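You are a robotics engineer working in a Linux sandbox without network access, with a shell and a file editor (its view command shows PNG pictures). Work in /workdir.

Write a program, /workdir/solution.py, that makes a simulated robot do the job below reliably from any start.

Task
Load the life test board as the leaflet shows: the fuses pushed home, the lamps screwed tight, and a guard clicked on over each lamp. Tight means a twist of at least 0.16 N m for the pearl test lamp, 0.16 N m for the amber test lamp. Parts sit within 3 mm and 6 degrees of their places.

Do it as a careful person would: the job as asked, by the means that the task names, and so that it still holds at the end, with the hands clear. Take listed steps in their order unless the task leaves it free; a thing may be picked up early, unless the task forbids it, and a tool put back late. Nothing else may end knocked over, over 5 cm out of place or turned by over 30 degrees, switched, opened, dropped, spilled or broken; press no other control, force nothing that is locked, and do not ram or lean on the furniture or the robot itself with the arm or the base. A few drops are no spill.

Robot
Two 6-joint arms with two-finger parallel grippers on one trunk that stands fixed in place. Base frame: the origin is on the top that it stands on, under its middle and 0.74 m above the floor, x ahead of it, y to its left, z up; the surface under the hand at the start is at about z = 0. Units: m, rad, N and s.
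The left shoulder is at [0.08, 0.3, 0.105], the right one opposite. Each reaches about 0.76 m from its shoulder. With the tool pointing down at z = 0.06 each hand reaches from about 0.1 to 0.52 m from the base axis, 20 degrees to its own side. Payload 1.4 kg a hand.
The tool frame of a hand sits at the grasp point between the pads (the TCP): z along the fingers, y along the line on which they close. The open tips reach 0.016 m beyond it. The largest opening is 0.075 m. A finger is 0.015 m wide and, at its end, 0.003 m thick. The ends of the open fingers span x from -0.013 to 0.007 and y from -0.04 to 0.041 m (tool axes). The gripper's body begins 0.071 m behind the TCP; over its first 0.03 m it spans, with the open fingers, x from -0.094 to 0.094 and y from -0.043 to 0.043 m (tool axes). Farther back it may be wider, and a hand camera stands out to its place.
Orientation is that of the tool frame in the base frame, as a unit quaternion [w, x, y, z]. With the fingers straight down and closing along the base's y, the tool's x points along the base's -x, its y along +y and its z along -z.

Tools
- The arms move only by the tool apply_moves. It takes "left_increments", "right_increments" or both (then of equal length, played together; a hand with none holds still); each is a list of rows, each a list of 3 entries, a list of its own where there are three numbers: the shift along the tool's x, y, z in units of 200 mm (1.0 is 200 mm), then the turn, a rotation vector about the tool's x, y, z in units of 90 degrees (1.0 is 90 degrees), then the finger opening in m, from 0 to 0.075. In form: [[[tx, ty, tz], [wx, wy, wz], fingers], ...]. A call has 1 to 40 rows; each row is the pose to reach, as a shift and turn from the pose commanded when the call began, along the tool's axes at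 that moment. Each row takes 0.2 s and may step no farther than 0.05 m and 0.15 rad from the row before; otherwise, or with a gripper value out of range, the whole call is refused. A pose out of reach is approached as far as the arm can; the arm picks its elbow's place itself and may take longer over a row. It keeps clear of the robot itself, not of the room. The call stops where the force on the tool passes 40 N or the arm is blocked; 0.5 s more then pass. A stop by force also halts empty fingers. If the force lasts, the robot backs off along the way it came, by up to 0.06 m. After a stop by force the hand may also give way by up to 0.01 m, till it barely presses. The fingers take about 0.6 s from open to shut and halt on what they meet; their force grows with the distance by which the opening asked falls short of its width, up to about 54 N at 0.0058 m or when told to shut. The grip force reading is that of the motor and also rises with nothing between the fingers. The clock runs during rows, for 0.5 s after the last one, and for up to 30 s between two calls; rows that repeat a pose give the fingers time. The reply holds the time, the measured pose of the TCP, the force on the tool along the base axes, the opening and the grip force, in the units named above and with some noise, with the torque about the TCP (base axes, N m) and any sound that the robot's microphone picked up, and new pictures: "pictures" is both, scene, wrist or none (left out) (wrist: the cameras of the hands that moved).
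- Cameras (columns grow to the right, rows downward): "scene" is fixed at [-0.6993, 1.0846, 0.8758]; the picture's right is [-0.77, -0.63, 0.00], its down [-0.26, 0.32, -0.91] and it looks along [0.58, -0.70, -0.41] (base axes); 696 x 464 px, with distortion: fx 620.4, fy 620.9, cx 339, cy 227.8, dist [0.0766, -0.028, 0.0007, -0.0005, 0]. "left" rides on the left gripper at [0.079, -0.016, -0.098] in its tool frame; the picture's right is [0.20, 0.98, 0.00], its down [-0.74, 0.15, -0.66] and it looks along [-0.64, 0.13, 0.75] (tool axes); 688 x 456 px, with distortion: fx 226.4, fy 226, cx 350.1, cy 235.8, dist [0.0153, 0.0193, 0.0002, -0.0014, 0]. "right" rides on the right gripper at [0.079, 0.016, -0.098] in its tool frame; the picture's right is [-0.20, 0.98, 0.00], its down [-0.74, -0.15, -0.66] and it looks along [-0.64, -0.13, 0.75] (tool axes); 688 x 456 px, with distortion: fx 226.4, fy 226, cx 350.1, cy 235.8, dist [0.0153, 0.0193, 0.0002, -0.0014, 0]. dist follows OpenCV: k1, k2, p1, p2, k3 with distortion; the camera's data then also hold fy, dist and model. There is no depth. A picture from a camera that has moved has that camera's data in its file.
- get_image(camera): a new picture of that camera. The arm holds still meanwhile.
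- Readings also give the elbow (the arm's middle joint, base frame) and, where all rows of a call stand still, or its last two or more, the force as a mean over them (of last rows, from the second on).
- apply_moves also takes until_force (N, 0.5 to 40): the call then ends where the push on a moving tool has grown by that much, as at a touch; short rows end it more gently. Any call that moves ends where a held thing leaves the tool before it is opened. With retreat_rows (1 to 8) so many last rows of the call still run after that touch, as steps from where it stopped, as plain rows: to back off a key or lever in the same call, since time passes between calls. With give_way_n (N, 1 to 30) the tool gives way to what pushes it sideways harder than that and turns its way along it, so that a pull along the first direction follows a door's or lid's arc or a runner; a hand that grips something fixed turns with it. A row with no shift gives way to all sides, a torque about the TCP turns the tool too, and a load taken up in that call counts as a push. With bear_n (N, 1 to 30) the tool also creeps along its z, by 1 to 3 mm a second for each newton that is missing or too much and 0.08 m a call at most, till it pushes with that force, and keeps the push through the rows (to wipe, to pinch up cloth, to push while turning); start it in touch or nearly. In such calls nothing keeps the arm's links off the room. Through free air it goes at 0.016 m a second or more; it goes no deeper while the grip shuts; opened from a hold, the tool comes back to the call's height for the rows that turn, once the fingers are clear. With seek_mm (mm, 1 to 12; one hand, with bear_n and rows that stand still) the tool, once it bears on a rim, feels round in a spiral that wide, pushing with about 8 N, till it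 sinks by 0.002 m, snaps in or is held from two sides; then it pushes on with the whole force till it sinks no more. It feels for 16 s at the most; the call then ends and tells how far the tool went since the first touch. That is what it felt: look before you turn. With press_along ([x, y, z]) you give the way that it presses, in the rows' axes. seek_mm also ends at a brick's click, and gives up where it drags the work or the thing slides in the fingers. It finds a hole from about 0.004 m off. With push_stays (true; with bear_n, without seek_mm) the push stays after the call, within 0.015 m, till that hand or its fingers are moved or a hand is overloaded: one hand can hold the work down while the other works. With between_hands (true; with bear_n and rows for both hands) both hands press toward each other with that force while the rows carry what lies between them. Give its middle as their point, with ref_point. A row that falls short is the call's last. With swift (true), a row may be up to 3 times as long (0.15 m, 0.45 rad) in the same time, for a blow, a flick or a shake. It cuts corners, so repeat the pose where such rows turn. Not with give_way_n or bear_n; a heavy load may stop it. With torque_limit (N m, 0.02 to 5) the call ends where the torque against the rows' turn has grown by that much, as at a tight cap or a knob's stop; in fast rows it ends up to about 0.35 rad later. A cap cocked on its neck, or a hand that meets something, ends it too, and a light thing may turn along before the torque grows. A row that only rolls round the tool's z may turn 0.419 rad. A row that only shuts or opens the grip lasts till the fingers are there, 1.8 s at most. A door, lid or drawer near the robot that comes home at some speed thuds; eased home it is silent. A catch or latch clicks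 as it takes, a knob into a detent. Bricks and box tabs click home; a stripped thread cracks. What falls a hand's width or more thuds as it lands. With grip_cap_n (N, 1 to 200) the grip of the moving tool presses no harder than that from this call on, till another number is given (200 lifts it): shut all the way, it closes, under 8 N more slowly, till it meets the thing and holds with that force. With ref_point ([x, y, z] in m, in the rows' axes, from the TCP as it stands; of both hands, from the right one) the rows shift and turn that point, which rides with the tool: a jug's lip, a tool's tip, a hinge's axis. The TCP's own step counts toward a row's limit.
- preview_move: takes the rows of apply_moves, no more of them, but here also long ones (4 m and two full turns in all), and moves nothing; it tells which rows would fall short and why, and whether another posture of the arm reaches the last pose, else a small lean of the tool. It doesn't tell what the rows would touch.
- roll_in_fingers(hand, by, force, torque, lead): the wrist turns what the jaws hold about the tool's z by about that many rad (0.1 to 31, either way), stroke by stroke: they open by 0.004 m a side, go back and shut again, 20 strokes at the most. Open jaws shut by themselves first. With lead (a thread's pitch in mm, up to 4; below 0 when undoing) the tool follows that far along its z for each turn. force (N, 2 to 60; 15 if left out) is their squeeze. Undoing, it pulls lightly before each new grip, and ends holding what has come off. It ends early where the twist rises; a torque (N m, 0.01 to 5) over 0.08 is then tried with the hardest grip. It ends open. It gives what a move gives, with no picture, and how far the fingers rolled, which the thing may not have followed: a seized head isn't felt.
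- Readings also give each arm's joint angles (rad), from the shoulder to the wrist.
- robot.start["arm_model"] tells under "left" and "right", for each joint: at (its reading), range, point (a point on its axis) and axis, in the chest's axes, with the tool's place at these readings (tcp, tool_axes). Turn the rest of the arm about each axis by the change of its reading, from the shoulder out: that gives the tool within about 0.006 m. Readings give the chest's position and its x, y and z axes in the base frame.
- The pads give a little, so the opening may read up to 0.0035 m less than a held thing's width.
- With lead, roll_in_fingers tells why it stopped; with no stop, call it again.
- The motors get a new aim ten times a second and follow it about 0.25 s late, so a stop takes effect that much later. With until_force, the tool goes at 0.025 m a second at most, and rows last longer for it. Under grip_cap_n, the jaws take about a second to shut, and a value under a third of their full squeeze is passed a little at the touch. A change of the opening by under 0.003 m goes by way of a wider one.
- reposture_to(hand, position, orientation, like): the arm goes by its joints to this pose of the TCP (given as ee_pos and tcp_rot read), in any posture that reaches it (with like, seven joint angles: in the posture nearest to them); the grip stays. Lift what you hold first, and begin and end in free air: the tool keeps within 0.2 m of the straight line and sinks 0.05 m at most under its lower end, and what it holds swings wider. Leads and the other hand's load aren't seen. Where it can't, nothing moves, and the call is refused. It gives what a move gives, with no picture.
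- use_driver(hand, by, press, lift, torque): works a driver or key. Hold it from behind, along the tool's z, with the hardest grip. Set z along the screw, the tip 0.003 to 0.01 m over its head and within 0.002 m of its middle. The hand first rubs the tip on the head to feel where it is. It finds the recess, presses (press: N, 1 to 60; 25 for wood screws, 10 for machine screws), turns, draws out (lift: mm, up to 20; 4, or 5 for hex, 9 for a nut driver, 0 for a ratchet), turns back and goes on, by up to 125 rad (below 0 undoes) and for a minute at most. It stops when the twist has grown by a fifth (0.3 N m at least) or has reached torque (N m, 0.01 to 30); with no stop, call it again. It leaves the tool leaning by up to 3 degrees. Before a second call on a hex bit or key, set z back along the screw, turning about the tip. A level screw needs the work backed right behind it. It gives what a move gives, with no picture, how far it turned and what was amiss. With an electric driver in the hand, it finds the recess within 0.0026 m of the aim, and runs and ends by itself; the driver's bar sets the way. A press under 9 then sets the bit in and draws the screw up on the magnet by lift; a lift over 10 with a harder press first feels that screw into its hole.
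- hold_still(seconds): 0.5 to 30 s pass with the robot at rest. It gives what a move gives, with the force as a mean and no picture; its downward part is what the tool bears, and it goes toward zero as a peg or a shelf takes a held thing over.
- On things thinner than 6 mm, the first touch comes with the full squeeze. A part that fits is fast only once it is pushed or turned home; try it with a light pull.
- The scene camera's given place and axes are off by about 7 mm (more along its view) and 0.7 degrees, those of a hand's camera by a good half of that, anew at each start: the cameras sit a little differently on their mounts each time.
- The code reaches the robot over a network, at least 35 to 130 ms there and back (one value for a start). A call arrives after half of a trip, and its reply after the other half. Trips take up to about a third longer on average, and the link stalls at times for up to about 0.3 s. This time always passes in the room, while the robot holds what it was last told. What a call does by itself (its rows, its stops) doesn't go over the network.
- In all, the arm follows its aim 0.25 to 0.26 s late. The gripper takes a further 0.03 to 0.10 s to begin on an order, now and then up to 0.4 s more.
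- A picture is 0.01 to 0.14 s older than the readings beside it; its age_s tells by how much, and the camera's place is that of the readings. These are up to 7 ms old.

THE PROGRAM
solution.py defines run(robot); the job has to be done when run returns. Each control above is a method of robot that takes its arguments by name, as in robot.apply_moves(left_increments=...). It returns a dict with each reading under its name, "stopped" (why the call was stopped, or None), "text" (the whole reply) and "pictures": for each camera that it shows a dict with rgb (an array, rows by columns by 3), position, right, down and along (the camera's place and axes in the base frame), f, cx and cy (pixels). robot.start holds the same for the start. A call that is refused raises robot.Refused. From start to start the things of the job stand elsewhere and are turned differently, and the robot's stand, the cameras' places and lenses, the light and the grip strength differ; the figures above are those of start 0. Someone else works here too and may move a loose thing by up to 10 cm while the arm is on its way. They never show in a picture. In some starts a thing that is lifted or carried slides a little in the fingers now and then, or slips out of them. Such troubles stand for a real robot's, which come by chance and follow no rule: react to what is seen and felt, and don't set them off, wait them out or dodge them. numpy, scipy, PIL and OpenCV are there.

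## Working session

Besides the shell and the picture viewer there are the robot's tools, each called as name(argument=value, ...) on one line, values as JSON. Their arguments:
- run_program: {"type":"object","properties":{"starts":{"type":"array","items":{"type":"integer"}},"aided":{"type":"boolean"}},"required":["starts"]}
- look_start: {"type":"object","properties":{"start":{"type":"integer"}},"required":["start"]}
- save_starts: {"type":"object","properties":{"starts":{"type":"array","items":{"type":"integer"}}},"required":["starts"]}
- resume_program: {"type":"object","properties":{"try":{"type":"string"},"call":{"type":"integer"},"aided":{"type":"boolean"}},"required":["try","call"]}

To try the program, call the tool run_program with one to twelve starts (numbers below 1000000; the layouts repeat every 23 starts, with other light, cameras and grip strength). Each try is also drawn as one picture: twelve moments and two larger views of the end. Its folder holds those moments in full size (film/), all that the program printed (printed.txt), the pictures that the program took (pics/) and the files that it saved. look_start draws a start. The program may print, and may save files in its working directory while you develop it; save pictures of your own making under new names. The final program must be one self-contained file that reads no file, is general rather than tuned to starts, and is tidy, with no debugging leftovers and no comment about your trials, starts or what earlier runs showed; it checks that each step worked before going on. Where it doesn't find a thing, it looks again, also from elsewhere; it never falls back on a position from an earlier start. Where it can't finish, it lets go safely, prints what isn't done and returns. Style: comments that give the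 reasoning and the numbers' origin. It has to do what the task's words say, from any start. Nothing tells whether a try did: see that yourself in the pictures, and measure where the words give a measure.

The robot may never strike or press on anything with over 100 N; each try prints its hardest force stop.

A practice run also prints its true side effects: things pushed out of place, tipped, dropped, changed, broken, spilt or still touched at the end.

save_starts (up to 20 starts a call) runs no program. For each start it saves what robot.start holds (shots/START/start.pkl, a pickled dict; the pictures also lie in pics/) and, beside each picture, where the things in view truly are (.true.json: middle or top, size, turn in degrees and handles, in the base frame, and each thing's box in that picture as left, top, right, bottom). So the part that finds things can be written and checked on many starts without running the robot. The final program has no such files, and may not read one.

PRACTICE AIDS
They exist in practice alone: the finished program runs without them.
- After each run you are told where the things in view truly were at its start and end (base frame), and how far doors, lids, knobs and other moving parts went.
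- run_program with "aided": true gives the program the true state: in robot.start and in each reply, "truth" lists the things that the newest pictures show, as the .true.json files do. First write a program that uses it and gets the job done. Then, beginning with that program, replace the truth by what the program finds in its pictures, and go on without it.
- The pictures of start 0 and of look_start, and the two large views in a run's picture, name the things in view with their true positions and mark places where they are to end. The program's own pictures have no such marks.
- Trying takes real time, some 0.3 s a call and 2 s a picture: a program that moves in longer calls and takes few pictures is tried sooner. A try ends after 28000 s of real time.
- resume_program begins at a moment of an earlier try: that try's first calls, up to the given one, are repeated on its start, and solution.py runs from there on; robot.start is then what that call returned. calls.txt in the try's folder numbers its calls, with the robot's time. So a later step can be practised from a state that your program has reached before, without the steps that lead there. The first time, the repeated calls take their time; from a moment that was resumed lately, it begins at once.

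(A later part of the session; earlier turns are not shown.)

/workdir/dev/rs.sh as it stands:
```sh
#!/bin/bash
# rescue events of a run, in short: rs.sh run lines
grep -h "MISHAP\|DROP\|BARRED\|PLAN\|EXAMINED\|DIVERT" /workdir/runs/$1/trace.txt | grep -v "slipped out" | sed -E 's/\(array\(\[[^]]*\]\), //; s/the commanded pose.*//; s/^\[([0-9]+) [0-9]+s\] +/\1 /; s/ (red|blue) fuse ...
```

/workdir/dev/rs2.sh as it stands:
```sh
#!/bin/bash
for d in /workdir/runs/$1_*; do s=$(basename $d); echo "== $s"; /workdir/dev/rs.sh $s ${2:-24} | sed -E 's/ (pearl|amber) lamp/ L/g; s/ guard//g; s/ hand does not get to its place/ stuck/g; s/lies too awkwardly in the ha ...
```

run_program(starts=[94,97,100,103,105,115], aided=true)

```text
start 94: the program ran to its end; ended at 444 s after 216 calls; force stops 0; side effects: none; picture: runs/035_start94/film.png
truly, at the start (base frame, m): red fuse middle [0.189, 0.377, 0.023], turned -89.0 degrees; red fuse middle [0.191, 0.233, 0.023], turned -89.0 degrees; pearl test lamp middle [0.351, -0.083, 0.049], turned -84.0 degrees; amber test lamp middle [0.269, -0.016, 0.049], turned -84.0 degrees; pearl test lamp middle [0.422, -0.037, 0.049], turned -84.0 degrees; pearl test lamp middle [0.277, -0.091, 0.049], turned -84.0 degrees; amber test lamp middle [0.343, -0.007, 0.049], turned -84.0 degrees; wire guard middle [0.098, 0.671, 0.057], turned -78.0 degrees; wire guard middle [0.144, 0.557, 0.057], turned -73.0 degrees; wire guard middle [0.252, 0.687, 0.057], turned -125.0 degrees; wire guard middle [0.227, 0.582, 0.057], turned -89.0 degrees; wire guard middle [0.421, 0.56, 0.057], turned -128.0 degrees; leaflet middle [0.582, 0.377, 0.133], turned -92.0 degrees; fuse holding strip middle [0.19, 0.329,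 0.009], turned -89.0 degrees; lamp holding block middle [0.347, -0.045, 0.012], turned -84.0 degrees
truly, at the end (base frame, m): red fuse middle [0.189, 0.377, 0.023], turned -89.0 degrees; red fuse middle [0.191, 0.233, 0.023], turned -89.0 degrees; pearl test lamp middle [0.351, -0.083, 0.049], turned -84.0 degrees; amber test lamp middle [0.325, 0.305, 0.066], turned 121.0 degrees; pearl test lamp middle [0.422, -0.037, 0.049], turned -84.0 degrees; pearl test lamp middle [0.277, -0.091, 0.049], turned -84.0 degrees; amber test lamp middle [0.343, -0.007, 0.049], turned -84.0 degrees; wire guard middle [0.098, 0.671, 0.057], turned -78.0 degrees; wire guard middle [0.134, 0.046, 0.057], turned -173.0 degrees; wire guard middle [0.196, 0.635, 0.057], turned -89.0 degrees; wire guard middle [0.421, 0.56, 0.057], turned -128.0 degrees; fuse holding strip middle [0.19, 0.329, 0.009], turned -89.0 degrees; lamp holding block middle [0.347, -0.045, 0.012], turned -84.0 degrees
lamp: guard: guard:

start 97: the program ran to its end; ended at 399 s after 196 calls; force stops 0; side effects: none; picture: runs/035_start97/film.png
truly, at the start (base frame, m): red fuse middle [0.193, 0.015, 0.023], turned -89.0 degrees; blue fuse middle [0.195, -0.081, 0.023], turned -89.0 degrees; red fuse middle [0.194, -0.033, 0.023], turned -89.0 degrees; red fuse middle [0.196, -0.129, 0.023], turned -89.0 degrees; blue fuse middle [0.192, 0.063, 0.023], turned -89.0 degrees; pearl test lamp middle [0.356, -0.386, 0.049], turned -96.0 degrees; amber test lamp middle [0.289, -0.303, 0.049], turned -96.0 degrees; pearl test lamp middle [0.435, -0.355, 0.049], turned -96.0 degrees; pearl test lamp middle [0.282, -0.378, 0.049], turned -96.0 degrees; amber test lamp middle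 [0.364, -0.31, 0.049], turned -96.0 degrees; wire guard middle [0.148, 0.389, 0.057], turned -110.0 degrees; wire guard middle [0.135, 0.14, 0.057], turned -109.0 degrees; wire guard middle [0.39, 0.405, 0.057], turned -91.0 degrees; wire guard middle [0.202, 0.241, 0.057], turned -66.0 degrees; wire guard middle [0.372, 0.295, 0.057], turned -83.0 degrees; lamp holding block middle [0.36, -0.348, 0.012], turned -96.0 degrees
truly, at the end (base frame, m): red fuse middle [0.193, 0.015, 0.023], turned -89.0 degrees; blue fuse middle [0.195, -0.081, 0.023], turned -89.0 degrees; red fuse middle [0.194, -0.033, 0.023], turned -89.0 degrees; red fuse middle [0.196, -0.129, 0.023], turned -89.0 degrees; blue fuse middle [0.192, 0.063, 0.023], turned -89.0 degrees; pearl test lamp middle [0.356, -0.386, 0.049], turned -96.0 degrees; amber test lamp middle [0.289, -0.302, 0.049], turned -95.0 degrees; pearl test lamp middle [0.435, -0.355, 0.049], turned -96.0 degrees; pearl test lamp middle [0.282, -0.378, 0.049], turned -96.0 degrees; amber test lamp middle [0.364, -0.31, 0.049], turned -96.0 degrees; wire guard middle [0.148, 0.389, 0.057], turned -110.0 degrees; wire guard middle [0.135, 0.14, 0.057], turned -109.0 degrees; wire guard middle [0.39, 0.405, 0.057], turned -91.0 degrees; wire guard middle [0.206, 0.243, 0.057], turned -53.0 degrees; wire guard middle [0.187, 0.515, 0.057], turned -36.0 degrees; lamp holding block middle [0.36, -0.348, 0.012], turned -96.0 degrees
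lamp: guard: guard:

start 100: the program ran to its end; ended at 478 s after 209 calls; force stops 0; side effects: none; picture: runs/035_start100/film.png
truly, at the start (base frame, m): red fuse middle [0.18, -0.064, 0.023], turned -91.0 degrees; blue fuse middle [0.178, -0.16, 0.023], turned -91.0 degrees; red fuse middle [0.179, -0.112, 0.023], turned -91.0 degrees; red fuse middle [0.177, -0.208, 0.023], turned -91.0 degrees; blue fuse middle [0.181, -0.016, 0.023], turned -91.0 degrees; pearl test lamp middle [0.319, -0.555, 0.049], turned -90.0 degrees; amber test lamp middle [0.243, -0.479, 0.049], turned -90.0 degrees; pearl test lamp middle [0.394, -0.516, 0.049], turned -90.0 degrees; pearl test lamp middle [0.244, -0.555, 0.049], turned -90.0 degrees; amber test lamp middle [0.318, -0.479, 0.049], turned -90.0 degrees; wire guard middle [0.106, 0.158, 0.057], turned -74.0 degrees; wire guard middle [0.14, 0.069, 0.057], turned -83.0 degrees; wire guard middle [0.271, 0.161, 0.057], turned -54.0 degrees; wire guard middle [0.309, 0.064, 0.057], turned -92.0 degrees; wire guard middle [0.444, 0.134, 0.057], turned -122.0 degrees; lamp holding block middle [0.319, -0.517, 0.012], turned -90.0 degrees
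truly, at the end (base frame, m): red fuse middle [0.18, -0.064, 0.023], turned -91.0 degrees; blue fuse middle [0.178, -0.16, 0.023], turned -91.0 degrees; red fuse middle [0.179, -0.112, 0.023], turned -91.0 degrees; red fuse middle [0.177, -0.208, 0.023], turned -91.0 degrees; blue fuse middle [0.181, -0.016, 0.023], turned -91.0 degrees; pearl test lamp middle [0.319, -0.555, 0.049], turned -90.0 degrees; amber test lamp middle [0.225, -0.462, 0.067], turned -90.0 degrees; pearl test lamp middle [0.394, -0.516, 0.049], turned -90.0 degrees; pearl test lamp middle [0.244, -0.555, 0.049], turned -90.0 degrees; amber test lamp middle [0.318, -0.479, 0.049], turned -90.0 degrees; wire guard middle [0.106, 0.158, 0.057], turned -74.0 degrees; wire guard middle [0.14, 0.069, 0.057], turned -83.0 degrees; wire guard middle [0.27, 0.161, 0.057], turned -54.0 degrees; wire guard middle [0.309, 0.064, 0.057], turned -92.0 degrees; wire guard middle [0.386, 0.084, 0.057], turned 118.0 degrees; lamp holding block middle [0.319, -0.517, 0.012], turned -90.0 degrees
lamp: guard: guard:

start 103: the program ran to its end; ended at 569 s after 285 calls; force stops 0; side effects: none; picture: runs/035_start103/film.png
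truly, at the start (base frame, m): blue fuse middle [0.151, 0.084, 0.023], turned -104.0 degrees; red fuse middle [0.162, 0.131, 0.023], turned -104.0 degrees; red fuse middle [0.139, 0.038, 0.023], turned -104.0 degrees; pearl test lamp middle [0.264, -0.222, 0.049], turned -118.0 degrees; amber test lamp middle [0.234, -0.12, 0.049], turned -118.0 degrees; pearl test lamp middle [0.348, -0.224, 0.049], turned -118.0 degrees; pearl test lamp middle [0.198, -0.187, 0.049], turned -118.0 degrees; amber test lamp middle [0.3, -0.155, 0.049], turned -118.0 degrees; wire guard middle [0.109, 0.444, 0.057], turned -77.0 degrees; wire guard middle [0.183, 0.343, 0.057], turned -99.0 degrees; wire guard middle [0.209, 0.516, 0.057], turned -77.0 degrees; wire guard middle [0.297, 0.466, 0.057], turned -76.0 degrees; wire guard middle [0.381, 0.444, 0.057], turned -84.0 degrees; leaflet middle [0.553, 0.257, 0.133], turned -84.0 degrees; lamp holding block middle [0.282, -0.189, 0.012], turned -118.0 degrees; fuse holding strip middle [0.162, 0.131, 0.009], turned -104.0 degrees
truly, at the end (base frame, m): red fuse middle [0.174, 0.178, 0.023], turned -104.0 degrees; blue fuse middle [0.151, 0.084, 0.023], turned -104.0 degrees; red fuse middle [0.162, 0.131, 0.023], turned -104.0 degrees; red fuse middle [0.139, 0.038, 0.023], turned -104.0 degrees; pearl test lamp middle [0.264, -0.222, 0.049], turned -118.0 degrees; amber test lamp middle [0.225, -0.097, 0.067], turned -118.0 degrees; pearl test lamp middle [0.348, -0.224, 0.049], turned -118.0 degrees; pearl test lamp middle [0.198, -0.187, 0.049], turned -118.0 degrees; amber test lamp middle [0.3, -0.155, 0.049], turned -118.0 degrees; wire guard middle [0.109, 0.444, 0.057], turned -77.0 degrees; wire guard middle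 [0.183, 0.343, 0.057], turned -99.0 degrees; wire guard middle [0.336, 0.583, 0.057], turned -82.0 degrees; wire guard middle [0.297, 0.466, 0.057], turned -76.0 degrees; wire guard middle [0.381, 0.444, 0.057], turned -84.0 degrees; small parts crate middle [0.62, 0.63, 0.045], turned -91.0 degrees; leaflet middle [0.553, 0.257, 0.133], turned -84.0 degrees
lamp: guard: guard:

start 105: the program ran to its end; ended at 469 s after 245 calls; force stops 0; side effects: none; picture: runs/035_start105/film.png
truly, at the start (base frame, m): red fuse middle [0.154, 0.073, 0.023], turned -89.0 degrees; blue fuse middle [0.156, -0.023, 0.023], turned -89.0 degrees; red fuse middle [0.155, 0.025, 0.023], turned -89.0 degrees; red fuse middle [0.157, -0.071, 0.023], turned -89.0 degrees; blue fuse middle [0.153, 0.121, 0.023], turned -89.0 degrees; pearl test lamp middle [0.386, -0.289, 0.049], turned -92.0 degrees; amber test lamp middle [0.313, -0.21, 0.049], turned -92.0 degrees; pearl test lamp middle [0.461, -0.253, 0.049], turned -92.0 degrees; pearl test lamp middle [0.31, -0.286, 0.049], turned -92.0 degrees; amber test lamp middle [0.388, -0.213, 0.049], turned -92.0 degrees; wire guard middle [0.133, 0.424, 0.057], turned -90.0 degrees; wire guard middle [0.161, 0.283, 0.057], turned -108.0 degrees; wire guard middle [0.259, 0.491, 0.057], turned -99.0 degrees; wire guard middle [0.225, 0.39, 0.057], turned -90.0 degrees; wire guard middle [0.39, 0.415, 0.057], turned -76.0 degrees; lamp holding block middle [0.386, -0.251, 0.012], turned -92.0 degrees
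truly, at the end (base frame, m): red fuse middle [0.154, 0.073, 0.023], turned -89.0 degrees; blue fuse middle [0.156, -0.023, 0.023], turned -89.0 degrees; red fuse middle [0.155, 0.025, 0.023], turned -89.0 degrees; red fuse middle [0.157, -0.071, 0.023], turned -89.0 degrees; blue fuse middle [0.153, 0.121, 0.023], turned -89.0 degrees; pearl test lamp middle [0.385, -0.289, 0.049], turned -92.0 degrees; amber test lamp middle [0.312, -0.21, 0.049], turned -81.0 degrees; pearl test lamp middle [0.461, -0.253, 0.049], turned -92.0 degrees; pearl test lamp middle [0.31, -0.286, 0.049], turned -92.0 degrees; amber test lamp middle [0.388, -0.213, 0.049], turned -92.0 degrees; wire guard middle [0.133, 0.424, 0.057], turned -90.0 degrees; wire guard middle [0.161, 0.283, 0.057], turned -108.0 degrees; wire guard middle [0.236, 0.464, 0.057], turned -73.0 degrees; wire guard middle [0.218, 0.385, 0.057], turned -90.0 degrees; wire guard middle [0.39, 0.415, 0.057], turned -76.0 degrees; fuse holding strip middle [0.155, 0.025, 0.009], turned -89.0 degrees
lamp: guard: guard:

start 115: the program ran to its end; ended at 714 s after 263 calls; force stops 0; side effects: none; picture: runs/035_start115/film.png
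truly, at the start (base frame, m): red fuse middle [0.187, -0.103, 0.023], turned -86.0 degrees; blue fuse middle [0.193, -0.199, 0.023], turned -86.0 degrees; red fuse middle [0.19, -0.151, 0.023], turned -86.0 degrees; red fuse middle [0.197, -0.247, 0.023], turned -86.0 degrees; blue fuse middle [0.184, -0.056, 0.023], turned -86.0 degrees; pearl test lamp middle [0.395, -0.558, 0.049], turned -78.0 degrees; amber test lamp middle [0.306, -0.499, 0.049], turned -78.0 degrees; pearl test lamp middle [0.461, -0.505, 0.049], turned -78.0 degrees; pearl test lamp middle [0.322, -0.573, 0.049], turned -78.0 degrees; amber test lamp middle [0.379, -0.483, 0.049], turned -78.0 degrees; wire guard middle [0.113, 0.084, 0.057], turned -99.0 degrees; wire guard middle [0.208, 0.101, 0.057], turned -67.0 degrees; wire guard middle [0.21, 0.205, 0.057], turned -88.0 degrees; wire guard middle [0.298, 0.085, 0.057], turned -107.0 degrees; wire guard middle [0.414, 0.091, 0.057], turned -108.0 degrees; small parts crate middle [0.62, 0.28, 0.045], turned -91.0 degrees
truly, at the end (base frame, m): red fuse middle [0.187, -0.103, 0.023], turned -86.0 degrees; blue fuse middle [0.193, -0.199, 0.023], turned -86.0 degrees; red fuse middle [0.19, -0.151, 0.023], turned -86.0 degrees; red fuse middle [0.197, -0.247, 0.023], turned -86.0 degrees; blue fuse middle [0.184, -0.056, 0.023], turned -86.0 degrees; pearl test lamp middle [0.395, -0.558, 0.049], turned -78.0 degrees; amber test lamp middle [0.324, -0.36, 0.076], turned -64.0 degrees; pearl test lamp middle [0.461, -0.505, 0.049], turned -78.0 degrees; pearl test lamp middle [0.322, -0.573, 0.049], turned -78.0 degrees; amber test lamp middle [0.379, -0.483, 0.049], turned -78.0 degrees; wire guard middle [0.111, 0.062, 0.057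], turned -99.0 degrees; wire guard middle [0.208, 0.1, 0.057], turned -68.0 degrees; wire guard middle [0.161, 0.02, 0.029], turned 93.0 degrees; wire guard middle [0.249, 0.032, 0.029], turned 106.0 degrees; lamp holding block middle [0.387, -0.521, 0.012], turned -78.0 degrees; fuse holding strip middle [0.19, -0.151, 0.009], turned -86.0 degrees
lamp: guard:+missing guard:+missing
```

```bash
cd /workdir && dev/rs2.sh 035 30
```

```text
== 035_start100
26 right L [ 222 -492.6] yaw -75 tilt 8 to 1 cost 2 |44 DROP L [ 306 -134 130.3]|75 EX L 0.43 [0.318, -0.479, 0.049] tilt 0/56.0|81 EX L 0.91 [0.225, -0.462, 0.067] tilt 0/0.5|81 left [436 118.1] yaw -30 tilt 30 to 0 cost 15 |101 DROP|129 EX 0.84 [0.337, 0.249, 0.028] tilt 94/94.6|129 left [387 235.1] yaw -180 tilt -54 to None [210 250.] cost 6 |156 right [212 249.3] yaw 75 tilt 42 to 3 cost 9 |180 DROP|209 EX 0.76 [0.386, 0.084, 0.057] tilt 0/0.2
== 035_start103
26 left L [ 231 -125.2] yaw -75 tilt 16 to 1 cost 4 |46 DROP L [314 222 131.1]|76 EX L 0.93 [0.225, -0.097, 0.067] tilt 0/0.2|76 left [203 511.5] yaw 60 tilt 18 to 0 cost 10 |97 DROP|125 EX 0 [0.245, 0.555, 0.028] tilt 94/94.4|125 left [209 500.2] yaw 0 tilt 75 to None [226 503.8] lying cost 18 |150 left [224 503.9] yaw 0 tilt 46 to None [300 640.] cost 6 |182 left [300 639.3] yaw 45 tilt 24 to 3 cost 3 |201 DROP|229 EX 0.72 [0.328, 0.585, 0.029] tilt 90/90.3|229 left [274 547.7] yaw 0 tilt 90 to None [226 503.8] lying cost 22 |254 left [217 495.9] yaw 0 tilt 46 to None [330 580.] cost 6 
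== 035_start105
26 left L [ 290 -227.5] yaw -60 tilt 40 to 1 cost 7 |34 ! L does not show between the fingers|35 left L [ 281 -218 ] yaw -75 tilt 32 to 1 cost 7 |57 DROP L [307 164 127.3]|88 EX L 0.88 [0.314, -0.126, 0.031] tilt 111/109.2|88 right L [ 302 -102.8] yaw -150 tilt -80 to None [ 165 -544.4] lying cos|99 ! right stuck|106 EX L 0.88 [0.314, -0.126, 0.031] tilt 111/110.3|106 right L [ 301 -103.3] yaw -165 tilt -90 to None [ 344 -484.4] lying co|133 right L [ 343 -485.6] yaw 165 tilt -36 to None [ 285 -231.1] cost 4 |157 left [219 375.1] yaw 45 tilt 18 to 0 cost 22 |180 DROP|201 left [256 475.9] yaw 45 tilt 24 to 3 cost 23 |205 ! is not where it was|205 left [200 450.8] yaw 60 tilt 24 to 3 cost 22 |224 DROP
== 035_start115
26 right L [ 302 -503.9] yaw -30 tilt 8 to 4 cost 3 |46 DROP L [ 313 -359 136.3]|77 EX L 0.87 [0.324, -0.36, 0.076] tilt 0/0.8|77 left [209 202.2] yaw -75 tilt 30 to 0 cost 15 |98 DROP|126 EX 0 [0.208, 0.101, 0.057] tilt 0/0.3|132 EX 0.27 [0.298, 0.086, 0.057] tilt 0/73.9|160 EX 0.12 [0.414, 0.091, 0.057] tilt 0/62.2|166 EX 0.22 [0.113, 0.084, 0.057] tilt 0/66.9|171 EX 0 [0.113, 0.084, 0.057] tilt 0/68.3|171 right [109 83.7] yaw 75 tilt 18 to 3 cost 11 |191 DROP|220 EX 0.22 [0.414, 0.091, 0.057] tilt 0/95.6|228 EX 0.18 [0.249, 0.032, 0.029] tilt 91/94.6|257 EX 0.12 [0.249, 0.032, 0.029] tilt 91/72.5|263 EX 0.22 [0.208, 0.1, 0.057] tilt 0/66.9
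== 035_start94
26 left L [287 -12.9] yaw -30 tilt 8 to 1 cost 3 |46 DROP L [325 382 129.8]|77 EX L 0.92 [0.21, 0.036, 0.02] tilt 78/77.2|77 left L [263 14.9] yaw -165 tilt -36 to 2 cost 4 |102 left [138 554.3] yaw 75 tilt 24 to 0 cost 11 |122 DROP|143 left [136 549.6] yaw 75 tilt 18 to 3 cost 11 |162 DROP|190 EX 0.65 [0.455, 0.188, 0.028] tilt 94/94.7|190 left [475 141.3] yaw 0 tilt 52 to None [150 40.] cost 7 
== 035_start97
26 right L [ 288 -299.7] yaw 0 tilt 24 to 1 cost 4 |46 DROP L [329 81 129.7]|72 left [215 246.3] yaw 15 tilt 24 to 0 cost 15 |88 ! left arm was stopped in row 4 (left hand): the held thing left the tool; |89 DROP|113 left [385 296.4] yaw 0 tilt 36 to 3 cost 16 |135 DROP|163 EX 0.13 [0.412, 0.32, 0.028] tilt 94/34.9|169 EX 0.62 [0.412, 0.32, 0.028] tilt 94/94.2|169 left [479 300 ] yaw 165 tilt -54 to None [210 520.] cost 10 
```

```bash
cd /workdir && ls && ls src dev && wc -l src/*.py && cat dev/final.py && cat dev/mk.sh && ls runs | tail -8
```

```text
__pycache__
dev
mont.py
pics
runs
shots
solution.py
src
start0
tmp
dev:
ba_board.py
ba_fing.py
ba_fuse.py
ba_lamp.py
ba_parts.py
cam0.py
dbg.py
e1.py
e2.py
e3.py
ev.sh
final.py
fit0.py
kin0.py
layouts.pkl
layouts.py
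leg.sh
lib0.py
mk.sh
rec.py
rs.sh
rs2.sh
show.py
stat.py
t1.py
t2.py
t3.py
t_close.py
t_hold.py
t_lag.py
t_plan.py
t_short.py
t_survey.py
x1.py
x10.py
x11.py
x12.py
x2.py
x3.py
x4.py
x5.py
x6.py
x7.py
x8.py
x9.py
x_common.py

src:
a_geom.py
b_cam.py
c_board.py
d_parts.py
e_arm.py
f_plan.py
g_bench.py
h_job.py
i_run.py
   135 src/a_geom.py
   213 src/b_cam.py
    98 src/c_board.py
   388 src/d_parts.py
   451 src/e_arm.py
   148 src/f_plan.py
   365 src/g_bench.py
   152 src/h_job.py
   363 src/i_run.py
  2313 total
"""Build the final solution.py: all modules without the trace lines; report unused or undefined names."""
import ast,glob,re,builtins,collections
src=''.join(open(f).read() for f in sorted(glob.glob('/workdir/src/[a-z]_*.py')))
src=''.join(l for l in src.splitlines(True) if not l.rstrip().endswith('#D')).rstrip()+'\n'
open('/workdir/solution.py','w').write(src)
t=ast.parse(src); loads=collections.Counter(); defs=set()
for n in ast.walk(t):
    if isinstance(n,ast.Name): (loads.update([n.id]) if isinstance(n.ctx,ast.Load) else defs.add(n.id))
    elif isinstance(n,ast.Attribute): (loads.update(['.'+n.attr]) if isinstance(n.ctx,ast.Load) else defs.add(n.attr))
    elif isinstance(n,(ast.FunctionDef,ast.ClassDef)): defs.add(n.name)
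    elif isinstance(n,ast.arg): defs.add(n.arg)
    elif isinstance(n,ast.alias): defs.add(n.asname or n.name)
    elif isinstance(n,ast.ExceptHandler) and n.name: defs.add(n.name)
print('unused:',sorted(d for d in defs if not loads[d] and not loads['.'+d] and not d.startswith('_')))
print('undefined:',sorted(l for l in loads if l[0]!='.' and l not in defs and not hasattr(builtins,l)))
for f in ast.walk(t):
    if isinstance(f,ast.FunctionDef):
        used={n.id for n in ast.walk(f) if isinstance(n,ast.Name) and isinstance(n.ctx,ast.Load)}
        st={n.id for n in ast.walk(f) if isinstance(n,ast.Name) and isinstance(n.ctx,ast.Store)}|{a.arg for a in f.args.args}
        u=st-used-{'_','self','cls'}
        if u: print('  local unused in',f.name,u)
L=src.splitlines(); print(len(L),'lines; over 120:',[(i+1,len(l)) for i,l in enumerate(L) if len(l)>120])
print('blank runs:',len(re.findall(r'\n\n\n\n',src)), 'leftovers:',re.findall(r'\b(?:note|truth|keep)\(|#D|truth',src))
#!/bin/bash
# dev build: all modules with the trace lines, an optional experiment, and the recorder
cd /workdir; cat src/[a-z]_*.py ${1:+dev/$1} dev/rec.py > solution.py; python3 -m py_compile solution.py; date
034_start96
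034_start99
035_start100
035_start103
035_start105
035_start115
035_start94
035_start97
```

```bash
cd /workdir && cp -r src tmp/src_035 && python3 dev/final.py && dev/mk.sh
```

```text
unused: []
undefined: []
  local unused in by_marks {'pictures'}
  local unused in width {'grasp'}
  local unused in opening {'grasp'}
  local unused in edges {'bare'}
  local unused in cover {'T', 'mask', 'picture'}
2278 lines; over 120: []
blank runs: 0 leftovers: []
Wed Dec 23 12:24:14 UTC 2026
```

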